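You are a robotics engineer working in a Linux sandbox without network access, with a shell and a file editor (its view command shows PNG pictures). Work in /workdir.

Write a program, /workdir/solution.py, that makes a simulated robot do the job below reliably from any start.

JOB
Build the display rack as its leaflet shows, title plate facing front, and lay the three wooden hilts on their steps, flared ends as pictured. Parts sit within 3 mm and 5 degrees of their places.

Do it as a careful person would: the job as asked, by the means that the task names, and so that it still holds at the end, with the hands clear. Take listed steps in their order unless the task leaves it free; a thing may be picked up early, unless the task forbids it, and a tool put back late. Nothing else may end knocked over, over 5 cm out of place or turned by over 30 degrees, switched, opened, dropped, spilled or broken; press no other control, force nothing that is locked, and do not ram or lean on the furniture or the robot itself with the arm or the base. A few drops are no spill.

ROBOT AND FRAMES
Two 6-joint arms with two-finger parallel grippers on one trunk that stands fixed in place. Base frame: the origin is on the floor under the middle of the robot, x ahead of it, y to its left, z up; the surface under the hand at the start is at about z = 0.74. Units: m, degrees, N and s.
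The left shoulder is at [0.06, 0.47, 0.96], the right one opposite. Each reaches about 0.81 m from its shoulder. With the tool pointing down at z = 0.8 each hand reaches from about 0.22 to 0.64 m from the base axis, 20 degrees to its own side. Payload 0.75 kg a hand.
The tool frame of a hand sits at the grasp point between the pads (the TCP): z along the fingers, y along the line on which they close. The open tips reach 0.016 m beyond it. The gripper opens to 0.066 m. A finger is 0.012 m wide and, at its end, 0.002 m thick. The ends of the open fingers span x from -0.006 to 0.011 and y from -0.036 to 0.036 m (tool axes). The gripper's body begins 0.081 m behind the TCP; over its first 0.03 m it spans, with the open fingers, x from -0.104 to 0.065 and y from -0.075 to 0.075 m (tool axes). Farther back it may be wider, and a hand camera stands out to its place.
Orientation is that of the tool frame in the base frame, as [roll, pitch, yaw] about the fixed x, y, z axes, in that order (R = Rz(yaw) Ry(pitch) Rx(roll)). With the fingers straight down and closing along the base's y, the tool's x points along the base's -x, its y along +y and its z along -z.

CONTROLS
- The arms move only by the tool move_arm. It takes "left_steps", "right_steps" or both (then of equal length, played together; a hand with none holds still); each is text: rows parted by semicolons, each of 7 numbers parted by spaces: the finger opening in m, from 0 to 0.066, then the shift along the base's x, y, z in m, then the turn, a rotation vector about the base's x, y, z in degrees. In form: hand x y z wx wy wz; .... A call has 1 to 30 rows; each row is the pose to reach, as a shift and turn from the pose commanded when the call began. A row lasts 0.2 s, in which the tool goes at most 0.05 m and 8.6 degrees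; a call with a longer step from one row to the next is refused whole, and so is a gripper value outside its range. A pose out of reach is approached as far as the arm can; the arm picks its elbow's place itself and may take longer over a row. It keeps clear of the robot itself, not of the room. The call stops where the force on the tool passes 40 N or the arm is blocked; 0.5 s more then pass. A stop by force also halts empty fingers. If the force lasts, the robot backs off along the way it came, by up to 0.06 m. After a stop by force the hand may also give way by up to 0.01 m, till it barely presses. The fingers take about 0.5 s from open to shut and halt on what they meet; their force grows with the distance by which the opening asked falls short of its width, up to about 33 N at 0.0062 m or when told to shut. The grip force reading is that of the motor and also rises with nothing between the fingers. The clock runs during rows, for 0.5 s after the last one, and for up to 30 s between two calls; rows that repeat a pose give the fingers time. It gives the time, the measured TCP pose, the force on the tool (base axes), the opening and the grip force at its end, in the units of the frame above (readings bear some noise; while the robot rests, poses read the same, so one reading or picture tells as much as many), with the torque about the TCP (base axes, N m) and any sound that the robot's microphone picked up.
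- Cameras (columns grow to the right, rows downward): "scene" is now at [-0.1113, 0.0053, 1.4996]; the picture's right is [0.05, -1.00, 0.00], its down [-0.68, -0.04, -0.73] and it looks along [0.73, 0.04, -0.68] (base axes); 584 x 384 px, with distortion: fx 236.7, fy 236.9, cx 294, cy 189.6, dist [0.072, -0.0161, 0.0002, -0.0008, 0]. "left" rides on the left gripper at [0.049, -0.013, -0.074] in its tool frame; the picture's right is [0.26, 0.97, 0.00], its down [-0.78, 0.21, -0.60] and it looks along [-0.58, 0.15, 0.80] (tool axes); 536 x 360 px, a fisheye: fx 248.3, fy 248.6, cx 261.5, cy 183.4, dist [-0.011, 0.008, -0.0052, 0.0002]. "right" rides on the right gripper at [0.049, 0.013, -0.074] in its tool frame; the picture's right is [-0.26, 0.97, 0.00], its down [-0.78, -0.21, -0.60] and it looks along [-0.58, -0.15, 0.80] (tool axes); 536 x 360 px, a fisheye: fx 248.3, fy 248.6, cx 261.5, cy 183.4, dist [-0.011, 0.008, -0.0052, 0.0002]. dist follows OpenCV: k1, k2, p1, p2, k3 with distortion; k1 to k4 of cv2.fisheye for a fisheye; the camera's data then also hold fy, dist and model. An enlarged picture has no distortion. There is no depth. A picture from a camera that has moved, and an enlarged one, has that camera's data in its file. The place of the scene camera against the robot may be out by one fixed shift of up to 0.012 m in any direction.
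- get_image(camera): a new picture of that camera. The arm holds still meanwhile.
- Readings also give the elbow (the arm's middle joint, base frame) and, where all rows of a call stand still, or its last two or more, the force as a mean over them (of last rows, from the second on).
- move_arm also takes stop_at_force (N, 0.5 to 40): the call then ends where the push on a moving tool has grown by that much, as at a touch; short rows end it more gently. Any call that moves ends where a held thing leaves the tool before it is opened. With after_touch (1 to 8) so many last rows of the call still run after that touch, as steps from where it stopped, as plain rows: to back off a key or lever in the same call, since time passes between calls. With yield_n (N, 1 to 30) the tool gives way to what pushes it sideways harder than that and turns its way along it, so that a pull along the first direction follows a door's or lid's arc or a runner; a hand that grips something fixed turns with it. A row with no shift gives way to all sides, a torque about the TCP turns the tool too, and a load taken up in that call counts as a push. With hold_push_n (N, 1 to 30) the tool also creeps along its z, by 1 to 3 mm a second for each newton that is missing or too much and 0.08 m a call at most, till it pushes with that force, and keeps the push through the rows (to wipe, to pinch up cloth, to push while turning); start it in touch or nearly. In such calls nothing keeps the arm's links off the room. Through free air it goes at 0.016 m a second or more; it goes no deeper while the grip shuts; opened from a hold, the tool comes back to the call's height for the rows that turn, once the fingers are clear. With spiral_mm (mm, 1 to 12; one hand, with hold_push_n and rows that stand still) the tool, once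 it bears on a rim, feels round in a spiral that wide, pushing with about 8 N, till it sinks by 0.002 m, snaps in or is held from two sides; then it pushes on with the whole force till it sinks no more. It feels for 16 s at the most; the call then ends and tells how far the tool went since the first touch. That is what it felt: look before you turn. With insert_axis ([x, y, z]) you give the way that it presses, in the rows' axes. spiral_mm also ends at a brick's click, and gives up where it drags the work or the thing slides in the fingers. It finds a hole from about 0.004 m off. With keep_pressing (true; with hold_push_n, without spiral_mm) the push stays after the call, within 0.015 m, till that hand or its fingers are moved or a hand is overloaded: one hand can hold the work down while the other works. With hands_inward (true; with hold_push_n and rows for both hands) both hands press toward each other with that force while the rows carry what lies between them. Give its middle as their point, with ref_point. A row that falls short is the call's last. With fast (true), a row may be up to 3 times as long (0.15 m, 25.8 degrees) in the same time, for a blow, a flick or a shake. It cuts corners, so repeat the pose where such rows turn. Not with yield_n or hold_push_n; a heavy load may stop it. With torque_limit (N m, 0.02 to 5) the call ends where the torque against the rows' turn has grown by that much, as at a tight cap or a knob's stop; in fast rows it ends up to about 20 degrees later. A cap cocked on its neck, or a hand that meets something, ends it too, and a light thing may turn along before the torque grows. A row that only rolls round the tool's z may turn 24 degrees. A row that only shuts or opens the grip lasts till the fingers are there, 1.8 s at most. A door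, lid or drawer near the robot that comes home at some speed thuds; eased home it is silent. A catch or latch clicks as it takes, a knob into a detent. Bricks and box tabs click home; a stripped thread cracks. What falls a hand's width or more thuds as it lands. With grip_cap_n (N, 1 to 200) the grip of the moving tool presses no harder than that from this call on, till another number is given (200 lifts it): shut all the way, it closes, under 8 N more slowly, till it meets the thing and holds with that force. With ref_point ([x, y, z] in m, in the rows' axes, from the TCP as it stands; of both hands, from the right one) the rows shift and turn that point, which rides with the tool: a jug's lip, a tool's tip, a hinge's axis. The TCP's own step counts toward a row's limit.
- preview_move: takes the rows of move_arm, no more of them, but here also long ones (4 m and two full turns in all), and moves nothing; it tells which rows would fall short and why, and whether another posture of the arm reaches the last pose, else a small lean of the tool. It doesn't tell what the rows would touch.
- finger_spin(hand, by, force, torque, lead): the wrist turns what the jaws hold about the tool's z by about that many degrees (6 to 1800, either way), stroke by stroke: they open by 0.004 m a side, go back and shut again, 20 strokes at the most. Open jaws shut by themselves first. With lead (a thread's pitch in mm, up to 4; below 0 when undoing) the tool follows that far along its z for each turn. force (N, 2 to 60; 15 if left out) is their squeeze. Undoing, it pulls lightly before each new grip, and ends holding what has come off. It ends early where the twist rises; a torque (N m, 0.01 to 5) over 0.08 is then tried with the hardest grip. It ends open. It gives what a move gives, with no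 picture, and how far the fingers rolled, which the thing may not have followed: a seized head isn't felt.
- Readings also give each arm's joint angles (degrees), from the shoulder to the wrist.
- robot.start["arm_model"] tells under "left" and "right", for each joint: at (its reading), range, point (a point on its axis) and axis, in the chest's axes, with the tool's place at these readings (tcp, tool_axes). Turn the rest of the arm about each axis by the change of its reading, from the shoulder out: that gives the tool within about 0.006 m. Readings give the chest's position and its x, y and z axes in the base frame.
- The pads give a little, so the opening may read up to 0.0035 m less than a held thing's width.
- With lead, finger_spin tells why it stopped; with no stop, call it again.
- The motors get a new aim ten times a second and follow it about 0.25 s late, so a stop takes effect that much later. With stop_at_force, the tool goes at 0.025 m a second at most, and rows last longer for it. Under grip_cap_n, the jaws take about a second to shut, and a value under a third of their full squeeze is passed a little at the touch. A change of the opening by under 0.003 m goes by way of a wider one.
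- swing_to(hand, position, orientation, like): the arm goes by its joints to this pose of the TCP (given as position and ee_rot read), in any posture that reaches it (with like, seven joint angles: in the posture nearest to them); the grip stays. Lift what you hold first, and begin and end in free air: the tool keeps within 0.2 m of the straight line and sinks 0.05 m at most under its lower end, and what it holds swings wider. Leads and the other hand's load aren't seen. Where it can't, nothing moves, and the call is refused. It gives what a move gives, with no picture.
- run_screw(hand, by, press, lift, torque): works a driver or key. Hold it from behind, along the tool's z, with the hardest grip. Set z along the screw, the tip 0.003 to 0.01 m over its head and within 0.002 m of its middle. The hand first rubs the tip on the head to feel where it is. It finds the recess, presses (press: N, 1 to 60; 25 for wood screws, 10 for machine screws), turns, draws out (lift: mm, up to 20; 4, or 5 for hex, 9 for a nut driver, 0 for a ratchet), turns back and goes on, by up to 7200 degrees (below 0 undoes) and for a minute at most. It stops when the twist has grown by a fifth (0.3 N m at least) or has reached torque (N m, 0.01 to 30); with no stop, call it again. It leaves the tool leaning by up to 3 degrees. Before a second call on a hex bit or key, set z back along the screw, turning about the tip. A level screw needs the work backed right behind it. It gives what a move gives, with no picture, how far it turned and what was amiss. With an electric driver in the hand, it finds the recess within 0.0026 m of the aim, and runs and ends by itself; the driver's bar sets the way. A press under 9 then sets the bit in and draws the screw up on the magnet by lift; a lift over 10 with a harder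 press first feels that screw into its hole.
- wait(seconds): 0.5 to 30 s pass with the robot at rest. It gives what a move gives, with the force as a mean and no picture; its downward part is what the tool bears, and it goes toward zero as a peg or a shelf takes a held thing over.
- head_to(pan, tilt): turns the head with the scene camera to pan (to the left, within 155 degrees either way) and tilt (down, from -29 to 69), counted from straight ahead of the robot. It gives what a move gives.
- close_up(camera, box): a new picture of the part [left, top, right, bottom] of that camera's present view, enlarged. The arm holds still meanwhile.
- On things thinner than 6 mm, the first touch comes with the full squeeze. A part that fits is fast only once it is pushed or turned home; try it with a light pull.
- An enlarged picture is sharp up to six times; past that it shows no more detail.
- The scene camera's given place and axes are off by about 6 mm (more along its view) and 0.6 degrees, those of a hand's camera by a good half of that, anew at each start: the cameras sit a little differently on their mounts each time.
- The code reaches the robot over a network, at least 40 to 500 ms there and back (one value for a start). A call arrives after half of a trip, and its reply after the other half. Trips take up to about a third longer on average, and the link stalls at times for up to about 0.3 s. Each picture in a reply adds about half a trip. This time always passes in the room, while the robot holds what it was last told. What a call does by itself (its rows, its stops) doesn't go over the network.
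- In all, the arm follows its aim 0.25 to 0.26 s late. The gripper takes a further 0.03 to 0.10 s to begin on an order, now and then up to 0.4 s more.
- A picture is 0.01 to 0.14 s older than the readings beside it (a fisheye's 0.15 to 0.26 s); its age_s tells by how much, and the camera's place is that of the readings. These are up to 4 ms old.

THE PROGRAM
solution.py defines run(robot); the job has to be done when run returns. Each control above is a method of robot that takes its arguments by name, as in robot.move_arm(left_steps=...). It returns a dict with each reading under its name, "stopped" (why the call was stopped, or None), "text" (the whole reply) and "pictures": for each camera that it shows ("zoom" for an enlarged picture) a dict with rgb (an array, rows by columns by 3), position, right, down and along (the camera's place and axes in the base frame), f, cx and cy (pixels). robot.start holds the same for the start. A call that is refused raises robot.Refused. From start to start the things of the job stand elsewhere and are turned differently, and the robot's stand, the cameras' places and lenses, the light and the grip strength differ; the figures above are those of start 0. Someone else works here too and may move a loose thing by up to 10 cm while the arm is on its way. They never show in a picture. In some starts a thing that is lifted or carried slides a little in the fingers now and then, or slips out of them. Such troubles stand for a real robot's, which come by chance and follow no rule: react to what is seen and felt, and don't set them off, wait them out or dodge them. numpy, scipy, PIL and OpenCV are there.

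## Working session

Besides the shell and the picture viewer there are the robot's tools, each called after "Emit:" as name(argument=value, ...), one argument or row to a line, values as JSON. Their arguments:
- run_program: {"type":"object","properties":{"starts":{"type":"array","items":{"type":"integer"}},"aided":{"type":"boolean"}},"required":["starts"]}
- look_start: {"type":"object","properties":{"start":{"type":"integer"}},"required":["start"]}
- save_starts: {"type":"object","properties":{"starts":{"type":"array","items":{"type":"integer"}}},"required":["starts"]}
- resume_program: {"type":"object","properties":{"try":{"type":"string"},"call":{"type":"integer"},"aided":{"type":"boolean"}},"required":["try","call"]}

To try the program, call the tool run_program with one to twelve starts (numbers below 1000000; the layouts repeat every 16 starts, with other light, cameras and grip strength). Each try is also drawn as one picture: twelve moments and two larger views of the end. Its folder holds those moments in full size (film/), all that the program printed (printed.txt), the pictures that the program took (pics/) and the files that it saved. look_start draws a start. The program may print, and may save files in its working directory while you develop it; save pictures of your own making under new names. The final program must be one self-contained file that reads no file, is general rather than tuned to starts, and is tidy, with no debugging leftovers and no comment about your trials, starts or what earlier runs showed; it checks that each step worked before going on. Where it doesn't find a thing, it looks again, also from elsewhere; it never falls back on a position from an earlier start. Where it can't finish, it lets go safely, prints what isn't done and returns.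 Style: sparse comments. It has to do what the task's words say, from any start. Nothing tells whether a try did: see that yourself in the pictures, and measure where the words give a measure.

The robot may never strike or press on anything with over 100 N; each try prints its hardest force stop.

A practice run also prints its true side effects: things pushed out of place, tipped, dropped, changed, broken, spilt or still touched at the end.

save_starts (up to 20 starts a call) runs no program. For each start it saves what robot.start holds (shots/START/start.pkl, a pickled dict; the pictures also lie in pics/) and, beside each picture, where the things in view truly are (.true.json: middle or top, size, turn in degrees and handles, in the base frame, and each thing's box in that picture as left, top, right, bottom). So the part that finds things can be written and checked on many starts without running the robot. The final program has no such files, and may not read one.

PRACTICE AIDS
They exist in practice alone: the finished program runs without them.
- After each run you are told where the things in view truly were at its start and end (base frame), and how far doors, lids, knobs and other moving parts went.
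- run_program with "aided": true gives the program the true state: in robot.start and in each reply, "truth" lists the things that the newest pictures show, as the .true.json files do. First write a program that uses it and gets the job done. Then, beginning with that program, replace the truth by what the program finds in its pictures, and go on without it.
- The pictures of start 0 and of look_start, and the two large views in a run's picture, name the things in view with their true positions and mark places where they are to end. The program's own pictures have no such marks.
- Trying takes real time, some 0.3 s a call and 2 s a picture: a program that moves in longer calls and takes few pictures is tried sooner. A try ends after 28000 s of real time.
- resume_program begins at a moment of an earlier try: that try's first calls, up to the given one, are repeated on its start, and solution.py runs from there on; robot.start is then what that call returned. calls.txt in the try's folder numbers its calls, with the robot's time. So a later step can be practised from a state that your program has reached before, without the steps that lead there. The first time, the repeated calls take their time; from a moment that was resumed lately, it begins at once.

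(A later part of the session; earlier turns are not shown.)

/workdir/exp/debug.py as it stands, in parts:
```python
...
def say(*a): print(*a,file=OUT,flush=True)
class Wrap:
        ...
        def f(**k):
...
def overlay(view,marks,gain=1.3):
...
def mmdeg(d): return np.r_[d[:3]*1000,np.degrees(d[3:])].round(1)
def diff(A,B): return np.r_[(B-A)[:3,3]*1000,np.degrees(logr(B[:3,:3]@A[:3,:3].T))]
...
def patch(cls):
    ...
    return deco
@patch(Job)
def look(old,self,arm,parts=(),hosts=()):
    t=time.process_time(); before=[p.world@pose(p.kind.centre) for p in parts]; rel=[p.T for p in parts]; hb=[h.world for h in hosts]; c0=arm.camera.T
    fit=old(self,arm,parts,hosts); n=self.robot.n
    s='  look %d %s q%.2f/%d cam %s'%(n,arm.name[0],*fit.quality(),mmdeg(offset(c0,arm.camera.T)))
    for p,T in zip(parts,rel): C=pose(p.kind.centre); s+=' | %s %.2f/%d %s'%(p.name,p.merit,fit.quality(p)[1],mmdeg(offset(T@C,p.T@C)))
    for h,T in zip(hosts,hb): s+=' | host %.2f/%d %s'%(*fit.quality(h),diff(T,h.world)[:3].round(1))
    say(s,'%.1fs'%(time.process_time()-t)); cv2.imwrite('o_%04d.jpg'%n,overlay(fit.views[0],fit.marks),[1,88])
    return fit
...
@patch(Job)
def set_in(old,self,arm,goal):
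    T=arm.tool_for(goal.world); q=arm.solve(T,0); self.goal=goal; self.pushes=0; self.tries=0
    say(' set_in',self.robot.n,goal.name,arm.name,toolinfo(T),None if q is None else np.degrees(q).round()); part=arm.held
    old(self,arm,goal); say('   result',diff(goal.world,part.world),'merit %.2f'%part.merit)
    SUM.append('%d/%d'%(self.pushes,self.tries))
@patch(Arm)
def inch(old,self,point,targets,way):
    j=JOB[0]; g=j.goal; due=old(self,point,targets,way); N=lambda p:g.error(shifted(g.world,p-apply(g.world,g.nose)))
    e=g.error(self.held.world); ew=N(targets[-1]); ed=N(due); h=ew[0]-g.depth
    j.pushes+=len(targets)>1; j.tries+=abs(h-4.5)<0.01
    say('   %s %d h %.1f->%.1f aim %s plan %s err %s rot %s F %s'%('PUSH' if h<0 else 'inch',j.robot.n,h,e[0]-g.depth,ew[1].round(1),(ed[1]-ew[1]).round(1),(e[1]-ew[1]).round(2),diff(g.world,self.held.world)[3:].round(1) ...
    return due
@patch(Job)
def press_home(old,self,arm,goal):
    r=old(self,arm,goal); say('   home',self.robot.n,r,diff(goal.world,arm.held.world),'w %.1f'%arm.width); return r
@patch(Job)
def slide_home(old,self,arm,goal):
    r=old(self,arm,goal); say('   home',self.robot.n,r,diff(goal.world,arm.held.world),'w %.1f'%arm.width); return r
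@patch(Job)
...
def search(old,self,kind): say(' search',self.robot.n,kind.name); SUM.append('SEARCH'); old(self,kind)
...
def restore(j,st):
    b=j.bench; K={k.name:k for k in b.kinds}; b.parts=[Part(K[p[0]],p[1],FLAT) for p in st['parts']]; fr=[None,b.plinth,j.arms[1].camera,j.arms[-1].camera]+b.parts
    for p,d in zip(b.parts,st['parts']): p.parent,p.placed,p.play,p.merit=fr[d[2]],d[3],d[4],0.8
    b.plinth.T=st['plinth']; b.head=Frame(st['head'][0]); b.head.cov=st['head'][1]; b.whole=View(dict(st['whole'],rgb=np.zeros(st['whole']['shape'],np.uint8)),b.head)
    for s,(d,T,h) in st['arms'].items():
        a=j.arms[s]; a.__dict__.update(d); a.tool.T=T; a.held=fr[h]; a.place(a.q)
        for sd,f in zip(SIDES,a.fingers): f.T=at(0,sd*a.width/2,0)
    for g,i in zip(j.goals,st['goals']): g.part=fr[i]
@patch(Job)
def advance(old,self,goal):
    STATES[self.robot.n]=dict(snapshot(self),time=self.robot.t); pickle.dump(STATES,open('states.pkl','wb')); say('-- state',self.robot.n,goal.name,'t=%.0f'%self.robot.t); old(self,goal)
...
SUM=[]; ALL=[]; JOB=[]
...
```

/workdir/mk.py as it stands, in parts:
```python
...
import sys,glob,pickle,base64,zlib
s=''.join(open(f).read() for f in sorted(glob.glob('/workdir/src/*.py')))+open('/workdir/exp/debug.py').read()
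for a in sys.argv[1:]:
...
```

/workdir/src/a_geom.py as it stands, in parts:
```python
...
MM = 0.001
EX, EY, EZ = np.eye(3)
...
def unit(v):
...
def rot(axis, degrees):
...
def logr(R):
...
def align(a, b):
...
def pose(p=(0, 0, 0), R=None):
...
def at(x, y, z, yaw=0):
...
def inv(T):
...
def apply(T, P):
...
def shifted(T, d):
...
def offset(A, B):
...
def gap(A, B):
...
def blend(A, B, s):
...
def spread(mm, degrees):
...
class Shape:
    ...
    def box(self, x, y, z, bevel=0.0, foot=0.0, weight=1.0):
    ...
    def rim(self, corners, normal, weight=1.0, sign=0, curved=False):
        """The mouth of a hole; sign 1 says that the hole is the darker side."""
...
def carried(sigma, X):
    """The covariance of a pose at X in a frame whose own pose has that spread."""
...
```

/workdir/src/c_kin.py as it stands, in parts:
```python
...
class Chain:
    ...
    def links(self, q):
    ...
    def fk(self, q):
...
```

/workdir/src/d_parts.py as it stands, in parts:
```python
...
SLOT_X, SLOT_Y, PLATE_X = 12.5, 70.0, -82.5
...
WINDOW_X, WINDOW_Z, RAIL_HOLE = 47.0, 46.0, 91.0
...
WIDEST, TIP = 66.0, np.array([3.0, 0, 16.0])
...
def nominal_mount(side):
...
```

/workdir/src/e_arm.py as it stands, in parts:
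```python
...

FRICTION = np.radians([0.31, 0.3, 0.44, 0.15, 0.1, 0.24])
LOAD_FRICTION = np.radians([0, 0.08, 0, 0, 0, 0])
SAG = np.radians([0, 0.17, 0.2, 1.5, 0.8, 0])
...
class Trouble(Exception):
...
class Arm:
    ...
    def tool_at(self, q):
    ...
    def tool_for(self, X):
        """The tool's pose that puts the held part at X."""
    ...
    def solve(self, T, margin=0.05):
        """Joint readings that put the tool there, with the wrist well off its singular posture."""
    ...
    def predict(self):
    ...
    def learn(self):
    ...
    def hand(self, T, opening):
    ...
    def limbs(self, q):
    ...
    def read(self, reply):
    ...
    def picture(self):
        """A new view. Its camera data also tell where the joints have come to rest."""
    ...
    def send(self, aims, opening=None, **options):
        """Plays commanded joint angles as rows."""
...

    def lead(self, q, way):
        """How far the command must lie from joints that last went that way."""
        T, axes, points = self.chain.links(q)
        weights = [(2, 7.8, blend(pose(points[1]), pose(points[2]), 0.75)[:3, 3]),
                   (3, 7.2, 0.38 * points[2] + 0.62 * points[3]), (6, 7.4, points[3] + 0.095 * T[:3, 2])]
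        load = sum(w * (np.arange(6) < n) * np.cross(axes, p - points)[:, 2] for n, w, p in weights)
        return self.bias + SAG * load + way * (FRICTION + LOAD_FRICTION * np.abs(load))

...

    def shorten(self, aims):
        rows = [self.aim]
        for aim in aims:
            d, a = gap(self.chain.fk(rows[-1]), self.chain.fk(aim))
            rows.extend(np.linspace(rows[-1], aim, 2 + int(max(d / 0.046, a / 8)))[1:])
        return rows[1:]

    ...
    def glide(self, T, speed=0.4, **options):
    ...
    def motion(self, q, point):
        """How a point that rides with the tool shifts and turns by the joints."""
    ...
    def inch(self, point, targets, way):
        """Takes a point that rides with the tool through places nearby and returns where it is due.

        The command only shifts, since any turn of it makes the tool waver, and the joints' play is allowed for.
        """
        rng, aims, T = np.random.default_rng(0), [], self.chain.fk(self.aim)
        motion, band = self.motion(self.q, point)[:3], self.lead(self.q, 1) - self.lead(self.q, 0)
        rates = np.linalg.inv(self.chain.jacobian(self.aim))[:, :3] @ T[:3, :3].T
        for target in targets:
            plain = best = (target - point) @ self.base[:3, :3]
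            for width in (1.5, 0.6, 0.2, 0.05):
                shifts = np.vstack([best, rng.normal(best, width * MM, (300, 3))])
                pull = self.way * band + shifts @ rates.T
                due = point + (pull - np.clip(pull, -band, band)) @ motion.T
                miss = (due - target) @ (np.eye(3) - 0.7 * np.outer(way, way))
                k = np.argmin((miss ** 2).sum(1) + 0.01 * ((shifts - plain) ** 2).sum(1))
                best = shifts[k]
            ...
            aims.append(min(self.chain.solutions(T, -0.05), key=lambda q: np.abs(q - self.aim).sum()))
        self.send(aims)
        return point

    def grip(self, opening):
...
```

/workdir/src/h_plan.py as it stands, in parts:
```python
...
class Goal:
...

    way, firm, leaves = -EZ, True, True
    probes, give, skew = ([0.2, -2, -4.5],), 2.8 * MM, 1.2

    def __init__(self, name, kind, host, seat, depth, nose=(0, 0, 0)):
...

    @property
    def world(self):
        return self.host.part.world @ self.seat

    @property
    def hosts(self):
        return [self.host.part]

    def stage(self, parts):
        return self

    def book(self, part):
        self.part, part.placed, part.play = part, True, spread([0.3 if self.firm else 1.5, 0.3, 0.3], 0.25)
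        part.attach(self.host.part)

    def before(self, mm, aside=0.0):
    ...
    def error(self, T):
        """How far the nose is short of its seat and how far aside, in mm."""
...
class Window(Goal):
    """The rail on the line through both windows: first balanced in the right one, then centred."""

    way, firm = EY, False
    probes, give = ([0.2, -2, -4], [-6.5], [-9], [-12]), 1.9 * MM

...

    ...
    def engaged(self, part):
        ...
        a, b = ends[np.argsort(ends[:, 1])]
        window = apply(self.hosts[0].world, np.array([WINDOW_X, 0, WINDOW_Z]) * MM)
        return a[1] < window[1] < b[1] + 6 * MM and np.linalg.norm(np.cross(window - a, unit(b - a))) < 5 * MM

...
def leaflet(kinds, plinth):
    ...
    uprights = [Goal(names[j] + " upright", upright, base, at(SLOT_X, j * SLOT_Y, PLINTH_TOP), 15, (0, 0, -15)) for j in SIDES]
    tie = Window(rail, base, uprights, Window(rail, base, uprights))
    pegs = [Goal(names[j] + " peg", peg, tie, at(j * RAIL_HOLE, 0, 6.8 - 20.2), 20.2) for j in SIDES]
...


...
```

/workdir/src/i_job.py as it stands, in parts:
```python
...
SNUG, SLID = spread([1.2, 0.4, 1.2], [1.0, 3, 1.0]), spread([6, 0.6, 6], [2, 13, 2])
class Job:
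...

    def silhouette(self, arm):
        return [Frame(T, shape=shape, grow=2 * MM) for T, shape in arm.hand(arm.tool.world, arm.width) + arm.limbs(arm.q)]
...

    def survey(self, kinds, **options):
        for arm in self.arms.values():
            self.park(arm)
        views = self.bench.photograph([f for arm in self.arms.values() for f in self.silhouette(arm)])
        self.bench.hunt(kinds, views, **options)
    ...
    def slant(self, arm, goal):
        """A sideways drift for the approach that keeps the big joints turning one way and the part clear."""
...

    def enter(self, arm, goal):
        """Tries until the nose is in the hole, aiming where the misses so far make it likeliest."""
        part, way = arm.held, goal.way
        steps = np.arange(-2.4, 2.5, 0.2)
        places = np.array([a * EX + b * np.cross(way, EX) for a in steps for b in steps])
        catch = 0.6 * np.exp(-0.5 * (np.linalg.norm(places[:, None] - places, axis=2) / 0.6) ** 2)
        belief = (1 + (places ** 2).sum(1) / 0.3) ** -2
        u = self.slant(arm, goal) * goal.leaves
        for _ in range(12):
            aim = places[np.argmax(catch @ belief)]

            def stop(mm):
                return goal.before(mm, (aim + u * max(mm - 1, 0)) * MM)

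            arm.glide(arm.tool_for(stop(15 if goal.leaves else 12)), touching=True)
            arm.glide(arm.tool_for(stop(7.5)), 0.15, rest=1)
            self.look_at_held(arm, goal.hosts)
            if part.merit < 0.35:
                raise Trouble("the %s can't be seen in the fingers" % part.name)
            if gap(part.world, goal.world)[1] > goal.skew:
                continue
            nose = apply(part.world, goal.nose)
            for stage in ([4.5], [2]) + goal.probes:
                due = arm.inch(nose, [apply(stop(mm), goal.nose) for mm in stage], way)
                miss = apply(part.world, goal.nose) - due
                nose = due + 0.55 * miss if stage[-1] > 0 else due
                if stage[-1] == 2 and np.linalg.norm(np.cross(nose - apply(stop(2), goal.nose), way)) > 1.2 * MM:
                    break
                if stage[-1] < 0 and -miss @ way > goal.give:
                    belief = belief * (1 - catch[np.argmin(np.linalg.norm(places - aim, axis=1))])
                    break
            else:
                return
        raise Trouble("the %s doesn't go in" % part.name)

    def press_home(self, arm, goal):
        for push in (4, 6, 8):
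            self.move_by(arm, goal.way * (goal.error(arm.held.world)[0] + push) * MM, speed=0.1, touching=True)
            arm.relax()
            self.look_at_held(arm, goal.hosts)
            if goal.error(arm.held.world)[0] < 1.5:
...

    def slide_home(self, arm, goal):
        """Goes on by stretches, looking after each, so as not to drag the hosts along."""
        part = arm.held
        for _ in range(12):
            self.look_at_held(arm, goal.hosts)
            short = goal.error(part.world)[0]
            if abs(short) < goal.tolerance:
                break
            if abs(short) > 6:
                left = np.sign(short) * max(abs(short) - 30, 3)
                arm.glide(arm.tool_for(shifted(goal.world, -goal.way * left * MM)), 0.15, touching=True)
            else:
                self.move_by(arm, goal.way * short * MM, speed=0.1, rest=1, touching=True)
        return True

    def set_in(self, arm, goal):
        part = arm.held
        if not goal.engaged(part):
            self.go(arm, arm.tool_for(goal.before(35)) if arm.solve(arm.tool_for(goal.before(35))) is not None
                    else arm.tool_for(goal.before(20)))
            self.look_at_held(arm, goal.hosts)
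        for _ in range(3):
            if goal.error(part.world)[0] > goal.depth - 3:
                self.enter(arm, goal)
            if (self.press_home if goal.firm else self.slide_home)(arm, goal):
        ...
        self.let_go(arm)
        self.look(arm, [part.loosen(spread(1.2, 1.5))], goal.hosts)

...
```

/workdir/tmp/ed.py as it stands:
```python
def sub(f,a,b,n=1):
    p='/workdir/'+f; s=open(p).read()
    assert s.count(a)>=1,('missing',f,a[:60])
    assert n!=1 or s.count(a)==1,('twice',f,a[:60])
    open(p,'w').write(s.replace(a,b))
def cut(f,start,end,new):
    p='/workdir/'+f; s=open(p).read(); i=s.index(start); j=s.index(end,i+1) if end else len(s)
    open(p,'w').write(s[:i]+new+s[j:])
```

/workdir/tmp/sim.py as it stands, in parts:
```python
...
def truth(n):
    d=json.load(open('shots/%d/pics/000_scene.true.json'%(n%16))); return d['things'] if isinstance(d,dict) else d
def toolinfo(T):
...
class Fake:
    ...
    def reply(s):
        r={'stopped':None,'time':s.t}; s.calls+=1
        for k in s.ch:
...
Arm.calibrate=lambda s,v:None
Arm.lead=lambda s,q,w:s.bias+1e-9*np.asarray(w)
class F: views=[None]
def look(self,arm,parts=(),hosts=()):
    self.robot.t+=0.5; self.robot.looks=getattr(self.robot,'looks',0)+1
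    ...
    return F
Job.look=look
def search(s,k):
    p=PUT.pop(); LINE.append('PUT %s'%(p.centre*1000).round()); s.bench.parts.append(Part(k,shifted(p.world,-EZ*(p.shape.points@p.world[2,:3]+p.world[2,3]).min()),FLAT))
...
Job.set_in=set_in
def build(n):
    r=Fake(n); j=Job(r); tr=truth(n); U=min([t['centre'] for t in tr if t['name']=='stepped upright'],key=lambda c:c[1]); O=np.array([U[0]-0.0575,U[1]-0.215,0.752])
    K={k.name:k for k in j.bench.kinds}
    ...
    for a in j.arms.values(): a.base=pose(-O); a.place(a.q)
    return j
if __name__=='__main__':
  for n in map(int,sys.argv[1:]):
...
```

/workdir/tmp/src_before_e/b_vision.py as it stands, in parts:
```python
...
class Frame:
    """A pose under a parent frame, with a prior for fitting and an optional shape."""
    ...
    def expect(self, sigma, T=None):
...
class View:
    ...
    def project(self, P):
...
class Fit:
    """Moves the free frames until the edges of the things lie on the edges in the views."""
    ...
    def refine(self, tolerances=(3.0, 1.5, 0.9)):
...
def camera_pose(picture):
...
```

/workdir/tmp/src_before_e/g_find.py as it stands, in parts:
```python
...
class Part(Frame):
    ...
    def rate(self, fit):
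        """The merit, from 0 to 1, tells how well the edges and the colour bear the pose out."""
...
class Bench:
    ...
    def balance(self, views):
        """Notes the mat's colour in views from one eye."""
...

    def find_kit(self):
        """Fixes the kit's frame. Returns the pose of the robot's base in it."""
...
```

```bash
cd /workdir && cat > tmp/e.py <<'E'
from ed import *
# ---- arm: play state from the readings
cut('src/e_arm.py','    def lead(','    def shorten(','''    def play(self, q):
        """The middle and the half width of the band in which a command leaves the joints standing."""
        T, axes, points = self.chain.links(q)
        weights = [(2, 7.8, blend(pose(points[1]), pose(points[2]), 0.75)[:3, 3]),
                   (3, 7.2, 0.38 * points[2] + 0.62 * points[3]), (6, 7.4, points[3] + 0.095 * T[:3, 2])]
        load = sum(w * (np.arange(6) < n) * np.cross(axes, p - points)[:, 2] for n, w, p in weights)
        return self.bias + SAG * load, FRICTION + LOAD_FRICTION * np.abs(load)

    def lead(self, q, way):
        """How far the command must lie from joints that last went that way."""
        middle, band = self.play(q)
        return middle + way * band

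    def take_stock(self, since, learn=0.0):
        """Notes where in their play the joints stand."""
        middle, band = self.play(self.q)
        pull = self.aim - self.q - middle
        driven = np.trunc(self.way) * (self.q - since) > np.radians(0.1)
        self.bias += learn * driven * (pull - self.way * band)
        self.way = np.where(driven, self.way, np.clip(pull / band, -1, 1))

    def follow(self, path, speed=1.0, rest=0, touching=False, **options):
        """Goes through joint readings, leading each joint by its friction and sag."""
        path = np.vstack([self.q, path])
        fine = np.vstack([np.linspace(a, b, 2 + int(np.abs(b - a).max() / 0.03))[1:] for a, b in zip(path, path[1:])])
        fine = np.vstack([self.q, fine])
        poses = [self.chain.fk(q) for q in fine]
        cost = [max(d / 0.036, a / 6.5) + 1e-6 for d, a in map(gap, poses, poses[1:])]
        cost = np.r_[0, np.cumsum(cost)] / speed
        s = np.linspace(0, 1, 2 + int(1.25 * cost[-1]))[1:]
        s = cost[-1] * (s - 0.4 * np.sin(2 * np.pi * s) / (2 * np.pi))
        farthest, since, aims = self.q, self.q, []
        for q in np.array([np.interp(s, cost, column) for column in fine.T]).T:
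            farthest = np.where(np.trunc(self.way) * (q - farthest) > 0, q, farthest)
            turns = np.abs(q - farthest) > np.radians(0.04)
            self.way = np.where(turns, np.sign(q - farthest), self.way)
            since, farthest = np.where(turns, farthest, since), np.where(turns, q, farthest)
            aims.append(q + self.lead(q, self.way))
        self.send(self.shorten(aims) + aims[-1:] * rest, **options)
        self.take_stock(since, 0 if touching else 0.3)

''')
sub('src/e_arm.py',"self.motion(self.q, point)[:3], self.lead(self.q, 1) - self.lead(self.q, 0)","self.motion(self.q, point)[:3], self.play(self.q)[1]")
sub('src/e_arm.py','''        self.send(aims)
        return point
''','''        since = self.q
        self.send(aims)
        self.take_stock(since)
        return point

    def stir(self, moves):
        """Goes through small moves of the tool, on top of whatever push the command holds."""
        T, start, last, aims = self.tool_at(self.q), self.q, self.q, []
        base = self.aim - self.lead(self.q, self.way)
        for q in (self.solve(move @ T, margin=0.0) for move in moves):
            if q is not None:
                self.way = np.where(np.abs(q - last) > np.radians(0.02), np.sign(q - last), self.way)
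                aims, last = aims + [base + q - start + self.lead(q, self.way)] * 2, q
        self.send(aims)
''')
sub('src/e_arm.py',"FRICTION = np.radians([0.31, 0.3, 0.44, 0.15, 0.1, 0.24])\nLOAD_FRICTION = np.radians([0, 0.08, 0, 0, 0, 0])","FRICTION = np.radians([0.29, 0.28, 0.44, 0.12, 0.08, 0.22])\nLOAD_FRICTION = np.radians([0, 0.073, 0, 0, 0, 0])")
# ---- second eye
sub('src/g_find.py','''    def find_kit(self):''','''    def close_up(self, point, bystanders):
        """The sharpest picture from the head round this point."""
        tile = self.whole.size / 5.5
        corner = np.clip(self.whole.project(point) - tile / 2, 0, self.whole.size - tile)
        reply = self.robot.close_up(camera="scene", box=np.r_[corner, corner + tile].astype(int).tolist())
        view = View(reply["pictures"]["zoom"], self.head.expect(spread(0.5, 0.04)))
        view.bystanders = bystanders
        return view

    def find_kit(self):''')
cut('src/i_job.py','    def silhouette(','    def survey(','''    def silhouette(self, *arms):
        return [Frame(T, shape=shape, grow=2 * MM) for arm in arms
                for T, shape in arm.hand(arm.tool.world, arm.width) + arm.limbs(arm.q)]

    def look(self, arm, parts=(), goal=None):
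        """Fits the camera and the parts within their priors. At a goal the head looks too, and the hosts may stir."""
        bench, views, free = self.bench, [], list(parts)
        things, blockers = bench.things, bench.things + [bench.room]
        fixed = [t for t in things if t not in parts]
        if goal:
            views.append(bench.close_up(goal.focus, self.silhouette(*self.arms.values())))
            free += [bench.head] + [host.expect(host.play) for host in goal.hosts]
        view = arm.picture()
        view.bystanders = arm.fingers + self.silhouette(self.arms[-arm.side])
        doubt, located = arm.doubt, False
        for arm.doubt in (doubt, 9 * doubt):
            arm.predict()
            fit = Fit([view], fixed, blockers, [arm.camera])
            if np.sqrt(np.diag(arm.expected)[:3].max()) > 1.5 * MM:
                fit.search()
            quality, count = fit.refine().quality()
            located = quality > 0.45
            if located or count < 150:
                break
        if not located:
            arm.doubt = doubt
            arm.predict()
        views = [view] + views
        for part in parts:
            Fit(views, [part], blockers, [part]).search(3, 800)
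        fit = Fit(views, things, blockers, [arm.camera] * located + free).refine()
        if located:
            arm.learn()
        for view in views:
            bench.balance([view])
        for part in parts:
            part.rate(fit)
        return fit

    def look_at_held(self, arm, goal=None):
        part = arm.held
        start, found = part.T, []
        for sigma in (SNUG, SLID):
            part.expect(carried(sigma, inv(arm.tool.T @ pose(TIP * MM)) @ start), start)
            if found:
                part.rate(Fit(views, [part], self.bench.things + [self.bench.room], [part]).search(4, 3000).refine())
            else:
                views = self.look(arm, [part], goal).views
            found.append((part.merit - 0.05 * len(found), part.T))
            if part.merit > 0.62:
                break
        part.merit, part.T = max(found, key=lambda f: f[0])

''')
sub('src/i_job.py',"[f for arm in self.arms.values() for f in self.silhouette(arm)]","self.silhouette(*self.arms.values())")
cut('src/i_job.py','    def enter(','    def press_home(','''    def enter(self, arm, goal):
        """Brings the nose into the hole, stirring it where it bears on the rim."""
        part, way = arm.held, goal.way
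        across = unit(np.cross(way, np.cross(EX, way)))
        u = self.slant(arm, goal) * goal.leaves
        for attempt in range(9):
            aim = rot(way, 137.5 * attempt) @ across * 0.75 * np.sqrt(max(attempt - 1, 0))

            def stop(mm):
                return goal.before(mm, (aim + u * max(mm - 1, 0)) * MM)

            def lag():
                return (due - apply(part.world, goal.nose)) @ way / MM

            arm.glide(arm.tool_for(stop(goal.lead_in)), touching=True)
            arm.glide(arm.tool_for(stop(7.5)), 0.15, rest=1, touching=not goal.leaves)
            self.look_at_held(arm, goal)
            if part.merit < 0.35:
                raise Trouble("the %s can't be seen in the fingers" % part.name)
            nose = apply(part.world, goal.nose)
            if gap(part.world, stop(7.5))[1] > goal.skew:
                continue
            for stage in ([4.5], [2]):
                targets = [apply(stop(mm), goal.nose) for mm in stage]
                due = arm.inch(nose, targets if goal.leaves else [nose + way * (way @ (targets[0] - nose))], way)
                nose = due + 0.55 * (apply(part.world, goal.nose) - due)
            if np.linalg.norm(np.cross(nose - targets[0], way)) > goal.catch:
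                continue
            aside = (nose - targets[0]) * (not goal.leaves)
            for stage in goal.probes:
                nose = due = arm.inch(nose, [apply(stop(mm), goal.nose) + aside for mm in stage], way)
                if lag() > goal.give:
                    ring = [rot(way, 60 * k) @ across * goal.catch * min(0.5 + k / 12, 1) for k in range(13)] + [0.0]
                    arm.stir([goal.before(0, r) @ inv(goal.before(0)) for r in ring])
                if lag() > goal.give:
                    break
            else:
                return
        raise Trouble("the %s doesn't go in" % part.name)

''')
cut('src/i_job.py','    def slide_home(','    def set_in(','''    def slide_home(self, arm, goal):
        """Keeps the fingers on the line through the windows. Where the rail binds, it eases off and tries higher."""
        part, way, binds = arm.held, goal.way, 0
        for stride in range(40):
            short = goal.error(part.world)[0]
            if stride % 3 == 0 or short < 8:
                self.look_at_held(arm, goal)
                short = goal.error(part.world)[0]
            if abs(short) < goal.tolerance:
                return True
            local = apply(inv(part.world), apply(arm.tool.world, TIP * MM)) * EX
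            held, line = apply(part.world, local), apply(goal.world, local) - way * short * MM
            step = way * np.clip(short, -12, min(12, 0.8 * abs(short) + 1)) * MM
            target = held + 0.6 * (line + EZ * (0, 2, -1, 3.5)[binds % 4] * MM - held)
            due = arm.inch(held, [target + step * s for s in (0.5, 1)], way)
            lag = (due - apply(part.world, local)) @ unit(step)
            if lag > 4 * MM:
                binds += 1
                arm.inch(due, [due - unit(step) * (lag + 3 * MM)], way)
                if binds > 7:
                    break
        raise Trouble("the rail binds")

''')
sub('src/i_job.py','self.look_at_held(arm, goal.hosts)','self.look_at_held(arm, goal)',0)
sub('src/i_job.py','spread(1.2, 1.5))], goal.hosts)','spread(1.2, 1.5))], goal)')
sub('src/h_plan.py','''    probes, give, skew = ([0.2, -2, -4.5],), 2.8 * MM, 1.2
''','''    probes, give, skew, catch, lead_in, play = ([0.2, -2, -4.5],), 2.8, 1.5, 1.5 * MM, 15, spread(0.3, 0.25)
''')
sub('src/h_plan.py','''    def stage(self, parts):
        return self

    def book(self, part):
        self.part, part.placed, part.play = part, True, spread([0.3 if self.firm else 1.5, 0.3, 0.3], 0.25)
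''','''    @property
    def focus(self):
        return apply(self.before(0), self.nose)

    def stage(self, parts):
        return self

    def book(self, part):
        self.part, part.placed, part.play = part, True, self.play
''')
cut('src/h_plan.py','    way, firm = EY, False','    def stage(self, parts):\n        return self if','''    firm, give, catch, play = False, 1.9, 1.8 * MM, spread([1.5, 0.3, 0.3], 0.25)
    probes = [0.2, -2, -4], [-6.5], [-9], [-12]

    def __init__(self, kind, base, uprights, first=None):
        self.uprights, self.first, self.leaves = uprights, first, first is None
        self.tolerance, self.lead_in, self.dip = (0.4, 10, 0) if first else (2, 15, 2)
        self.y, face = (0, SLOT_Y - 9.5) if first else (-68, -SLOT_Y - 9.5)
        super().__init__("rail", kind, base, at(0, self.y, 0, 90), self.y + 116 - face, (116, 0, 0))

    @property
    def windows(self):
        return [apply(host.world, np.array([WINDOW_X, 0, WINDOW_Z]) * MM) for host in self.hosts]

    @property
    def way(self):
        """The push rocks the upright forward, so a level rail would bind in it sooner than a dipped one."""
        a, b = self.windows
        return rot(EX, -self.dip) @ unit(b - a)

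    @property
    def world(self):
        a, b = self.windows
        middle = (a + b) / 2 if self.first else a + self.way * SLOT_Y * MM
        return pose(middle, align(EY, self.way)) @ self.seat

    @property
    def hosts(self):
        return [u.part for u in self.uprights]

    def before(self, mm, aside=0.0):
        if self.leaves:
            return super().before(mm, aside)
        T, pivot = super().before(mm), self.windows[0]
        reach = apply(T, self.nose) - pivot
        return pose(pivot, align(reach, reach + aside)) @ pose(-pivot) @ T

''')
sub('src/h_plan.py',"window = apply(self.hosts[0].world, np.array([WINDOW_X, 0, WINDOW_Z]) * MM)","window = self.windows[0]")
sub('src/h_plan.py',"    tie = Window(","    for goal in uprights:\n        goal.play = spread(0.3, [1.2, 0.2, 0.2])\n    tie = Window(")
# ---- debug
cut('exp/debug.py','def look(old','@patch(Job)\ndef close_on','''def look(old,self,arm,parts=(),goal=None):
    hosts=goal.hosts if goal else []
    t=time.process_time(); rel=[p.T for p in parts]; hb=[h.world for h in hosts]; c0=arm.camera.T
    fit=old(self,arm,parts,goal); n=self.robot.n; V=fit.views
    Q=lambda *a:' '.join('%.2f/%d'%fit.quality(*a,view=v) for v in V)
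    s='  look %d %s q%s cam %s'%(n,arm.name[0],Q(),mmdeg(offset(c0,arm.camera.T))[:3])
    for p,T in zip(parts,rel): C=pose(p.kind.centre); s+=' | %s m%.2f %s %s'%(p.name,p.merit,Q(p),mmdeg(offset(T@C,p.T@C)))
    for h,T in zip(hosts,hb): s+=' | host %.2f/%d %s roll %.1f'%(*fit.quality(h),(h.T[:3,3]*1000).round(1),np.degrees(logr(h.T[:3,:3]))[0])
    say(s); cv2.imwrite('o_%04d.jpg'%n,np.hstack([np.pad(overlay(v,[m for m in fit.marks if m.view is v]),((0,384-v.size[1]),(0,0),(0,0))) for v in V]),[1,88])
    return fit
''')
cut('exp/debug.py','def inch(old','@patch(Job)\ndef press_home','''def inch(old,self,point,targets,way):
    j=JOB[0]; g=j.goal; loc=apply(inv(self.held.world),point); due=old(self,point,targets,way); N=lambda p:g.error(shifted(g.world,p-apply(g.world,g.nose)))
    isnose=np.linalg.norm(loc-g.nose)<0.012
    e=g.error(self.held.world) if isnose else N(apply(self.held.world,loc)); ew=N(targets[-1]); ed=N(due); h=ew[0]-g.depth
    j.pushes+=len(targets)>2; j.tries+=abs(h-4.5)<0.3
    say('   %s %d h %.1f->%.1f aim %s plan %s err %s rot %s F %s'%('slide' if not isnose else 'PUSH' if h<0 else 'inch',j.robot.n,h,e[0]-g.depth,ew[1].round(1),(ed[1]-ew[1]).round(1),(e[1]-ew[1]).round(1),diff(g.world,self.held.world)[3:].round(1),np.round(j.robot.last[self.name+'_contact_force'])))
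    return due
@patch(Arm)
def stir(old,self,moves):
    j=JOB[0]; g=j.goal; old(self,moves); e=g.error(self.held.world); SUM.append('s')
    say('   STIR %d h %.1f err %s F %s'%(j.robot.n,e[0]-g.depth,e[1].round(1),np.round(j.robot.last[self.name+'_contact_force'])))
''')
sub('exp/debug.py',"    for g,i in zip(j.goals,st['goals']): g.part=fr[i]","    for g,i in zip(j.goals,st['goals']):\n        g.part=fr[i]\n        if g.part: g.part.play=g.play")
sub('tmp/sim.py',"def look(self,arm,parts=(),hosts=()):","def look(self,arm,parts=(),goal=None):")
sub('tmp/sim.py',"Arm.lead=lambda s,q,w:s.bias+1e-9*np.asarray(w)","Arm.play=lambda s,q:(np.zeros(6),np.full(6,1e-9))")
E
./py tmp/e.py && STOP=rail ./py tmp/sim.py 0 2 6 | cut -c1-250
```

```text
== layout 0
right upright     4.3s  34 L[tilt 30 az    0 camz -0.4 w19 p[ 8  0 37]] -> tilt 30 az   -0 camz -0.4 bend 0.65 wrist 1.05 room 30.0
left upright      2.0s  32 L[tilt 15 az    0 camz -0.6 w19 p[ 8  0 37]] -> tilt 15 az   -0 camz -0.6 bend 1.19 wrist 0.90 room 30.0
rail              6.8s  84 R[tilt 30 az   58 camz -0.4 w24 p[28  0  0]] -> tilt 28 az   90 camz -0.4 bend 0.71 wrist 1.04 room 10.3 R[tilt 28 az   90 camz -0.4 w24 p[-104    0    0]] -> tilt 30 az   90 camz -0.4 bend 0.79 wrist 0.99 room 17.2
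sim 159.59999999999997 calls 95 looks 34
== layout 2
right upright     7.6s  79 L[tilt 45 az    0 camz -1.0 w19 p[-14   0  24]] R[tilt 32 az   96 camz -1.0 w19 p[ 8  0 37]] -> tilt 15 az  180 camz -0.9 bend 1.02 wrist 1.37 room 19.5
left upright      2.3s  40 L[tilt 30 az   -0 camz -0.4 w19 p[ 8  0 37]] -> tilt 30 az   -0 camz -0.4 bend 0.80 wrist 1.03 room 30.0
rail              6.6s  92 R[tilt  0 az   86 camz -0.8 w24 p[42  0  0]] -> tilt  2 az  -90 camz -0.8 bend 0.87 wrist 1.28 room 13.0 R[tilt  2 az  -90 camz -0.8 w24 p[-42   0   0]] -> tilt  0 az   90 camz -0.8 bend 0.98 wrist 1.20 room 3.3
sim 220.39999999999984 calls 112 looks 38
== layout 6
right upright     4.3s  38 L[tilt 45 az   -0 camz -1.0 w19 p[ 9  0 37]] -> tilt 45 az    0 camz -1.0 bend 1.04 wrist 0.92 room 19.6
left upright      2.3s  38 L[tilt  0 az  109 camz -0.8 w19 p[ 8  0 37]] -> tilt  0 az  -29 camz -0.8 bend 1.16 wrist 1.10 room 30.0
rail              8.1s  94 R[tilt 30 az   90 camz -0.4 w24 p[28  0  0]] -> tilt 28 az   90 camz -0.4 bend 1.01 wrist 0.88 room 10.2 L[tilt  2 az  -88 camz -0.8 w24 p[104   0   0]] -> tilt  0 az  -90 camz -0.8 bend 1.12 wrist 1.14 room 2.9
sim 179.19999999999987 calls 98 looks 34
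```

```bash
cd /workdir && ./py mk.py maxt=1
```

```text
(no output)
```

Emit:
run_program(
  starts=[48,34,22,29],
)

```text
start 48: the program ran to its end; ended at 52 s after 14 calls; force stops 0; side effects: none; picture: runs/020_start48/film.png
truly, at the start (base frame, m): stepped upright middle [0.513, 0.275, 0.805], turned -90.0 degrees; stepped upright middle [0.513, 0.345, 0.805], turned -90.0 degrees; oak tie rail middle [0.606, -0.305, 0.759], turned -122.0 degrees; locking peg middle [0.337, 0.307, 0.782], turned -108.0 degrees; locking peg middle [0.39, 0.445, 0.782], turned -73.0 degrees; hilt saddle middle [0.284, 0.264, 0.768], turned 83.0 degrees; hilt saddle middle [0.292, 0.161, 0.767], turned -70.0 degrees; hilt saddle middle [0.45, 0.516, 0.754], turned 179.0 degrees; hilt saddle middle [0.649, 0.289, 0.767], turned -85.0 degrees; hilt saddle middle [0.569, 0.472, 0.767], turned 2.0 degrees; hilt saddle middle [0.5, 0.473, 0.767], turned 59.0 degrees; brass title plate middle [0.303, 0.06, 0.767], turned -90.0 degrees; cream wooden hilt middle [0.408, -0.25, 0.774], turned -90.0 degrees; red wooden hilt middle [0.483, -0.25, 0.774], turned -90.0 degrees; brown wooden hilt middle [0.333, -0.25, 0.774], turned -90.0 degrees; walnut plinth middle [0.456, 0.06, 0.761], turned -90.0 degrees
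truly, at the end (base frame, m): stepped upright middle [0.513, 0.275, 0.805], turned -90.0 degrees; stepped upright middle [0.513, 0.345, 0.805], turned -90.0 degrees; oak tie rail middle [0.606, -0.305, 0.759], turned -122.0 degrees; locking peg middle [0.337, 0.307, 0.782], turned -108.0 degrees; locking peg middle [0.39, 0.445, 0.782], turned -73.0 degrees; hilt saddle middle [0.284, 0.264, 0.768], turned 83.0 degrees; hilt saddle middle [0.292, 0.161, 0.767], turned -70.0 degrees; hilt saddle middle [0.45, 0.516, 0.754], turned 179.0 degrees; hilt saddle middle [0.649, 0.289, 0.767], turned -85.0 degrees; hilt saddle middle [0.569, 0.472, 0.767], turned 2.0 degrees; hilt saddle middle [0.5, 0.473, 0.767], turned 59.0 degrees; brass title plate middle [0.303, 0.06, 0.767], turned -90.0 degrees; cream wooden hilt middle [0.408, -0.25, 0.774], turned -90.0 degrees; red wooden hilt middle [0.483, -0.25, 0.774], turned -90.0 degrees; brown wooden hilt middle [0.333, -0.25, 0.774], turned -90.0 degrees; walnut plinth middle [0.456, 0.06, 0.761], turned -90.0 degrees
un
    try: _run(robot)
         ~~~~^^^^^^^
  File "solution.py", line 2185, in run
    job.work()
    ~~~~~~~~^^
  File "solution.py", line 2175, in work
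    self.get_bearings()
    ~~~~~~~~~~~~~~~~~^^
  File "solution.py", line 1872, in get_bearings
    view = self.look(arm).views[0]
           ~~~~~~~~~^^^^^
  File "solution.py", line 2218, in <lambda>
    old=getattr(cls,f.__name__); setattr(cls,f.__name__,lambda self,*a,**k:f(old,self,*a,**k))
                                                                           ~^^^^^^^^^^^^^^^^^
  File "solution.py", line 2224, in look
    fit=old(self,arm,parts,goal); n=self.robot.n; V=fit.views
  File "solution.py", line 1829, in look
    fit = Fit(views, things, blockers, [arm.camera] * located + free).refine()
                                       ~~~~~~~~~~~~~^~~~~~~~~
TypeError: can't multiply sequence by non-int of type 'numpy.bool'


calls 14 sim 51 real 128 cpu 42

start 34: the program ran to its end; ended at 45 s after 14 calls; force stops 0; side effects: none; picture: runs/020_start34/film.png
truly, at the start (base frame, m): stepped upright middle [0.463, 0.125, 0.805], turned -90.0 degrees; stepped upright middle [0.463, 0.195, 0.805], turned -90.0 degrees; oak tie rail middle [0.518, -0.395, 0.769], turned -90.0 degrees; locking peg middle [0.238, 0.316, 0.782], turned -163.0 degrees; locking peg middle [0.459, 0.236, 0.782], turned -32.0 degrees; hilt saddle middle [0.413, 0.325, 0.767], turned 94.0 degrees; hilt saddle middle [0.235, 0.196, 0.767], turned -179.0 degrees; hilt saddle middle [0.577, 0.317, 0.767], turned -135.0 degrees; hilt saddle middle [0.282, 0.066, 0.76], turned 97.0 degrees; hilt saddle middle [0.601, 0.164, 0.767], turned -86.0 degrees; hilt saddle middle [0.332, 0.296, 0.767], turned 96.0 degrees; brass title plate middle [0.253, -0.09, 0.767], turned -90.0 degrees; cream wooden hilt middle [0.358, -0.4, 0.774], turned -90.0 degrees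; red wooden hilt middle [0.433, -0.4, 0.774], turned -90.0 degrees; brown wooden hilt middle [0.283, -0.4, 0.774], turned -90.0 degrees; walnut plinth middle [0.405, -0.09, 0.761], turned -90.0 degrees
truly, at the end (base frame, m): stepped upright middle [0.463, 0.125, 0.805], turned -90.0 degrees; stepped upright middle [0.463, 0.195, 0.805], turned -90.0 degrees; oak tie rail middle [0.518, -0.395, 0.769], turned -90.0 degrees; locking peg middle [0.238, 0.316, 0.782], turned -163.0 degrees; locking peg middle [0.459, 0.236, 0.782], turned -32.0 degrees; hilt saddle middle [0.413, 0.325, 0.767], turned 94.0 degrees; hilt saddle middle [0.235, 0.196, 0.767], turned -179.0 degrees; hilt saddle middle [0.577, 0.317, 0.767], turned -135.0 degrees; hilt saddle middle [0.282, 0.066, 0.76], turned 97.0 degrees; hilt saddle middle [0.601, 0.164, 0.767], turned -86.0 degrees; hilt saddle middle [0.332, 0.296, 0.767], turned 96.0 degrees; brass title plate middle [0.253, -0.09, 0.767], turned -90.0 degrees; cream wooden hilt middle [0.358, -0.4, 0.774], turned -90.0 degrees; red wooden hilt middle [0.433, -0.4, 0.774], turned -90.0 degrees; brown wooden hilt middle [0.283, -0.4, 0.774], turned -90.0 degrees; walnut plinth middle [0.405, -0.09, 0.761], turned -90.0 degrees
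un
    try: _run(robot)
         ~~~~^^^^^^^
  File "solution.py", line 2185, in run
    job.work()
    ~~~~~~~~^^
  File "solution.py", line 2175, in work
    self.get_bearings()
    ~~~~~~~~~~~~~~~~~^^
  File "solution.py", line 1872, in get_bearings
    view = self.look(arm).views[0]
           ~~~~~~~~~^^^^^
  File "solution.py", line 2218, in <lambda>
    old=getattr(cls,f.__name__); setattr(cls,f.__name__,lambda self,*a,**k:f(old,self,*a,**k))
                                                                           ~^^^^^^^^^^^^^^^^^
  File "solution.py", line 2224, in look
    fit=old(self,arm,parts,goal); n=self.robot.n; V=fit.views
  File "solution.py", line 1829, in look
    fit = Fit(views, things, blockers, [arm.camera] * located + free).refine()
                                       ~~~~~~~~~~~~~^~~~~~~~~
TypeError: can't multiply sequence by non-int of type 'numpy.bool'


calls 14 sim 45 real 109 cpu 29

start 22: the program ran to its end; ended at 53 s after 14 calls; force stops 0; side effects: none; picture: runs/020_start22/film.png
truly, at the start (base frame, m): stepped upright middle [0.463, 0.275, 0.805], turned -90.0 degrees; stepped upright middle [0.463, 0.345, 0.805], turned -90.0 degrees; oak tie rail middle [0.518, -0.245, 0.769], turned -90.0 degrees; locking peg middle [0.575, 0.372, 0.782], turned -151.0 degrees; locking peg middle [0.481, 0.442, 0.782], turned 106.0 degrees; hilt saddle middle [0.244, 0.439, 0.767], turned -88.0 degrees; hilt saddle middle [0.418, 0.379, 0.767], turned 82.0 degrees; hilt saddle middle [0.329, 0.464, 0.767], turned 147.0 degrees; hilt saddle middle [0.445, 0.471, 0.767], turned 0.0 degrees; hilt saddle middle [0.271, 0.219, 0.767], turned -143.0 degrees; hilt saddle middle [0.232, 0.285, 0.768],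 turned 88.0 degrees; brass title plate middle [0.253, 0.06, 0.767], turned -90.0 degrees; cream wooden hilt middle [0.358, -0.25, 0.774], turned -90.0 degrees; red wooden hilt middle [0.433, -0.25, 0.774], turned -90.0 degrees; brown wooden hilt middle [0.283, -0.25, 0.774], turned -90.0 degrees; walnut plinth middle [0.405, 0.06, 0.761], turned -90.0 degrees
truly, at the end (base frame, m): stepped upright middle [0.463, 0.275, 0.805], turned -90.0 degrees; stepped upright middle [0.463, 0.345, 0.805], turned -90.0 degrees; oak tie rail middle [0.518, -0.245, 0.769], turned -90.0 degrees; locking peg middle [0.575, 0.372, 0.782], turned -151.0 degrees; locking peg middle [0.481, 0.442, 0.782], turned 106.0 degrees; hilt saddle middle [0.244, 0.439, 0.767], turned -88.0 degrees; hilt saddle middle [0.418, 0.379, 0.767], turned 82.0 degrees; hilt saddle middle [0.329, 0.464, 0.767], turned 147.0 degrees; hilt saddle middle [0.445, 0.471, 0.767], turned 0.0 degrees; hilt saddle middle [0.271, 0.219, 0.767], turned -143.0 degrees; hilt saddle middle [0.232, 0.285, 0.768], turned 88.0 degrees; brass title plate middle [0.253, 0.06, 0.767], turned -90.0 degrees; cream wooden hilt middle [0.358, -0.25, 0.774], turned -90.0 degrees; red wooden hilt middle [0.433, -0.25, 0.774], turned -90.0 degrees; brown wooden hilt middle [0.283, -0.25, 0.774], turned -90.0 degrees; walnut plinth middle [0.405, 0.06, 0.761], turned -90.0 degrees
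un
    try: _run(robot)
         ~~~~^^^^^^^
  File "solution.py", line 2185, in run
    job.work()
    ~~~~~~~~^^
  File "solution.py", line 2175, in work
    self.get_bearings()
    ~~~~~~~~~~~~~~~~~^^
  File "solution.py", line 1872, in get_bearings
    view = self.look(arm).views[0]
           ~~~~~~~~~^^^^^
  File "solution.py", line 2218, in <lambda>
    old=getattr(cls,f.__name__); setattr(cls,f.__name__,lambda self,*a,**k:f(old,self,*a,**k))
                                                                           ~^^^^^^^^^^^^^^^^^
  File "solution.py", line 2224, in look
    fit=old(self,arm,parts,goal); n=self.robot.n; V=fit.views
  File "solution.py", line 1829, in look
    fit = Fit(views, things, blockers, [arm.camera] * located + free).refine()
                                       ~~~~~~~~~~~~~^~~~~~~~~
TypeError: can't multiply sequence by non-int of type 'numpy.bool'


calls 14 sim 52 real 121 cpu 31

start 29: the program ran to its end; ended at 48 s after 14 calls; force stops 0; side effects: none; picture: runs/020_start29/film.png
truly, at the start (base frame, m): stepped upright middle [0.513, 0.225, 0.805], turned -90.0 degrees; stepped upright middle [0.513, 0.295, 0.805], turned -90.0 degrees; oak tie rail middle [0.649, -0.274, 0.759], turned 3.0 degrees; locking peg middle [0.524, 0.412, 0.782], turned -177.0 degrees; locking peg middle [0.371, 0.436, 0.77], turned 19.0 degrees; hilt saddle middle [0.326, 0.416, 0.767], turned 152.0 degrees; hilt saddle middle [0.261, 0.418, 0.755], turned 171.0 degrees; hilt saddle middle [0.477, 0.338, 0.767], turned 71.0 degrees; hilt saddle middle [0.377, 0.319, 0.767], turned -94.0 degrees; hilt saddle middle [0.474, 0.445, 0.756], turned -38.0 degrees; hilt saddle middle [0.639, 0.347, 0.767], turned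 -10.0 degrees; brass title plate middle [0.303, 0.01, 0.767], turned -90.0 degrees; cream wooden hilt middle [0.408, -0.3, 0.774], turned -90.0 degrees; red wooden hilt middle [0.483, -0.3, 0.774], turned -90.0 degrees; brown wooden hilt middle [0.333, -0.3, 0.774], turned -90.0 degrees; walnut plinth middle [0.455, 0.01, 0.761], turned -90.0 degrees
truly, at the end (base frame, m): stepped upright middle [0.513, 0.225, 0.805], turned -90.0 degrees; stepped upright middle [0.513, 0.295, 0.805], turned -90.0 degrees; oak tie rail middle [0.649, -0.274, 0.759], turned 3.0 degrees; locking peg middle [0.524, 0.412, 0.782], turned -177.0 degrees; locking peg middle [0.371, 0.436, 0.77], turned 19.0 degrees; hilt saddle middle [0.326, 0.416, 0.767], turned 152.0 degrees; hilt saddle middle [0.261, 0.418, 0.755], turned 171.0 degrees; hilt saddle middle [0.477, 0.338, 0.767], turned 71.0 degrees; hilt saddle middle [0.377, 0.319, 0.767], turned -94.0 degrees; hilt saddle middle [0.474, 0.445, 0.756], turned -38.0 degrees; hilt saddle middle [0.639, 0.347, 0.767], turned -10.0 degrees; brass title plate middle [0.303, 0.01, 0.767], turned -90.0 degrees; cream wooden hilt middle [0.408, -0.3, 0.774], turned -90.0 degrees; red wooden hilt middle [0.483, -0.3, 0.774], turned -90.0 degrees; brown wooden hilt middle [0.333, -0.3, 0.774], turned -90.0 degrees; walnut plinth middle [0.455, 0.01, 0.761], turned -90.0 degrees
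un
    try: _run(robot)
         ~~~~^^^^^^^
  File "solution.py", line 2185, in run
    job.work()
    ~~~~~~~~^^
  File "solution.py", line 2175, in work
    self.get_bearings()
    ~~~~~~~~~~~~~~~~~^^
  File "solution.py", line 1872, in get_bearings
    view = self.look(arm).views[0]
           ~~~~~~~~~^^^^^
  File "solution.py", line 2218, in <lambda>
    old=getattr(cls,f.__name__); setattr(cls,f.__name__,lambda self,*a,**k:f(old,self,*a,**k))
                                                                           ~^^^^^^^^^^^^^^^^^
  File "solution.py", line 2224, in look
    fit=old(self,arm,parts,goal); n=self.robot.n; V=fit.views
  File "solution.py", line 1829, in look
    fit = Fit(views, things, blockers, [arm.camera] * located + free).refine()
                                       ~~~~~~~~~~~~~^~~~~~~~~
TypeError: can't multiply sequence by non-int of type 'numpy.bool'


calls 14 sim 48 real 126 cpu 41
```

```bash
cd /workdir && cat > tmp/e.py <<'E'
from ed import *
sub('src/i_job.py',"[arm.camera] * located + free","[arm.camera] + free if located else free")
sub('tmp/sim.py',"Job.look=look\n",'''if os.environ.get('SMOKE'):
    real=Job.look; fake=look; SEEN={}
    def get_image(s,camera):
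        p=dict(s.start['pictures'][camera]); T=s.ch[camera].fk(s.q[camera])@nominal_mount(1 if camera=='left' else -1)
        p.update(position=T[:3,3],right=T[:3,0],down=T[:3,1],along=T[:3,2]); return {'pictures':{camera:p},'text':''}
    def close_up(s,camera,box):
        p=s.start['pictures']['scene']; k=584/(box[2]-box[0])
        return {'pictures':{'zoom':dict(rgb=p['rgb'],f=p['f']*k,cx=(p['cx']-box[0])*k,cy=(p['cy']-box[1])*k)},'text':''}
    Fake.get_image=get_image; Fake.close_up=close_up
    def look(self,arm,parts=(),goal=None):
        b=self.bench
        if b.head is None: p=self.robot.start['pictures']['scene']; b.head=Frame(arm.base@camera_pose(p)); b.whole=View(p,b.head)
        key=(goal and goal.name,len(parts))
        if key not in SEEN:
            fr=b.things+[b.head,arm.camera,arm.tool]; keep=[f.T for f in fr]; e=arm.error,arm.doubt,arm.q
            SEEN[key]=real(self,arm,parts,goal)
            for f,T in zip(fr,keep): f.T=T
            arm.error,arm.doubt,arm.q=e
        fake(self,arm,parts,goal); return SEEN[key]
Job.look=look
''')
sub('tmp/sim.py',"r={'stopped':None,'time':s.t}","r={'stopped':None,'time':s.t,'text':''}")
sub('tmp/sim.py',"    r=Fake(n); j=Job(r);","    r=Fake(n); r.Refused=KeyError; r=Wrap(r) if os.environ.get('SMOKE') else r; j=Job(r);")
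sub('tmp/sim.py',"def build(n):","if os.environ.get('SMOKE'):\n    os.makedirs('tmp/smoke',exist_ok=True); os.chdir('tmp/smoke'); exec(open('/workdir/exp/debug.py').read())\ndef build(n):")
sub('tmp/sim.py',"open('shots/","open('/workdir/shots/",0)
E
./py tmp/e.py && SMOKE=1 timeout 550 ./py tmp/sim.py 0 2>&1 | cut -c1-200 | tail -30; grep -v look tmp/smoke/trace.txt | sed -n 20,70p | cut -c1-170
```

```text
== layout 0
Traceback (most recent call last):
  File "/workdir/tmp/sim.py", line 99, in <module>
    try: j.achieve(g)
         ~~~~~~~~~^^^
  File "<string>", line 30, in <lambda>
  File "<string>", line 113, in achieve
  File "i_job.py", line 414, in achieve
  File "<string>", line 30, in <lambda>
  File "<string>", line 107, in advance
  File "<string>", line 92, in snapshot
AttributeError: 'NoneType' object has no attribute 'T'
```

```bash
cd /workdir && cat > tmp/e.py <<'E'
from ed import *
sub('tmp/sim.py',"        if b.head is None: p=self.robot.start['pictures']['scene']; b.head=Frame(arm.base@camera_pose(p)); b.whole=View(p,b.head)\n","")
sub('tmp/sim.py',"    return j\n","    p=r.start['pictures']['scene']; j.bench.head=Frame(pose(-O)@camera_pose(p)); j.bench.whole=View(p,j.bench.head)\n    return j\n")
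E
./py tmp/e.py && SMOKE=1 timeout 550 ./py tmp/sim.py 0 2>&1 | cut -c1-200 | tail -30; grep -v look tmp/smoke/trace.txt | sed -n 20,66p | cut -c1-170
```

```text
== layout 0
Traceback (most recent call last):
  File "/workdir/tmp/sim.py", line 99, in <module>
    try: j.achieve(g)
         ~~~~~~~~~^^^
  File "<string>", line 30, in <lambda>
  File "<string>", line 113, in achieve
  File "i_job.py", line 414, in achieve
  File "<string>", line 30, in <lambda>
  File "<string>", line 107, in advance
  File "i_job.py", line 377, in advance
  File "i_job.py", line 203, in pick
  File "<string>", line 30, in <lambda>
  File "<string>", line 80, in sight
  File "i_job.py", line 165, in sight
  File "<string>", line 30, in <lambda>
  File "<string>", line 36, in look
  File "/workdir/tmp/sim.py", line 56, in look
    fake(self,arm,parts,goal); return SEEN[key]
    ~~~~^^^^^^^^^^^^^^^^^^^^^
  File "/workdir/tmp/sim.py", line 33, in look
    self.robot.t+=0.5; self.robot.looks=getattr(self.robot,'looks',0)+1
                                        ~~~~~~~~~~~~~~~~~~~~~~~~~~~~~^~
TypeError: unsupported operand type(s) for +: 'function' and 'int'
```

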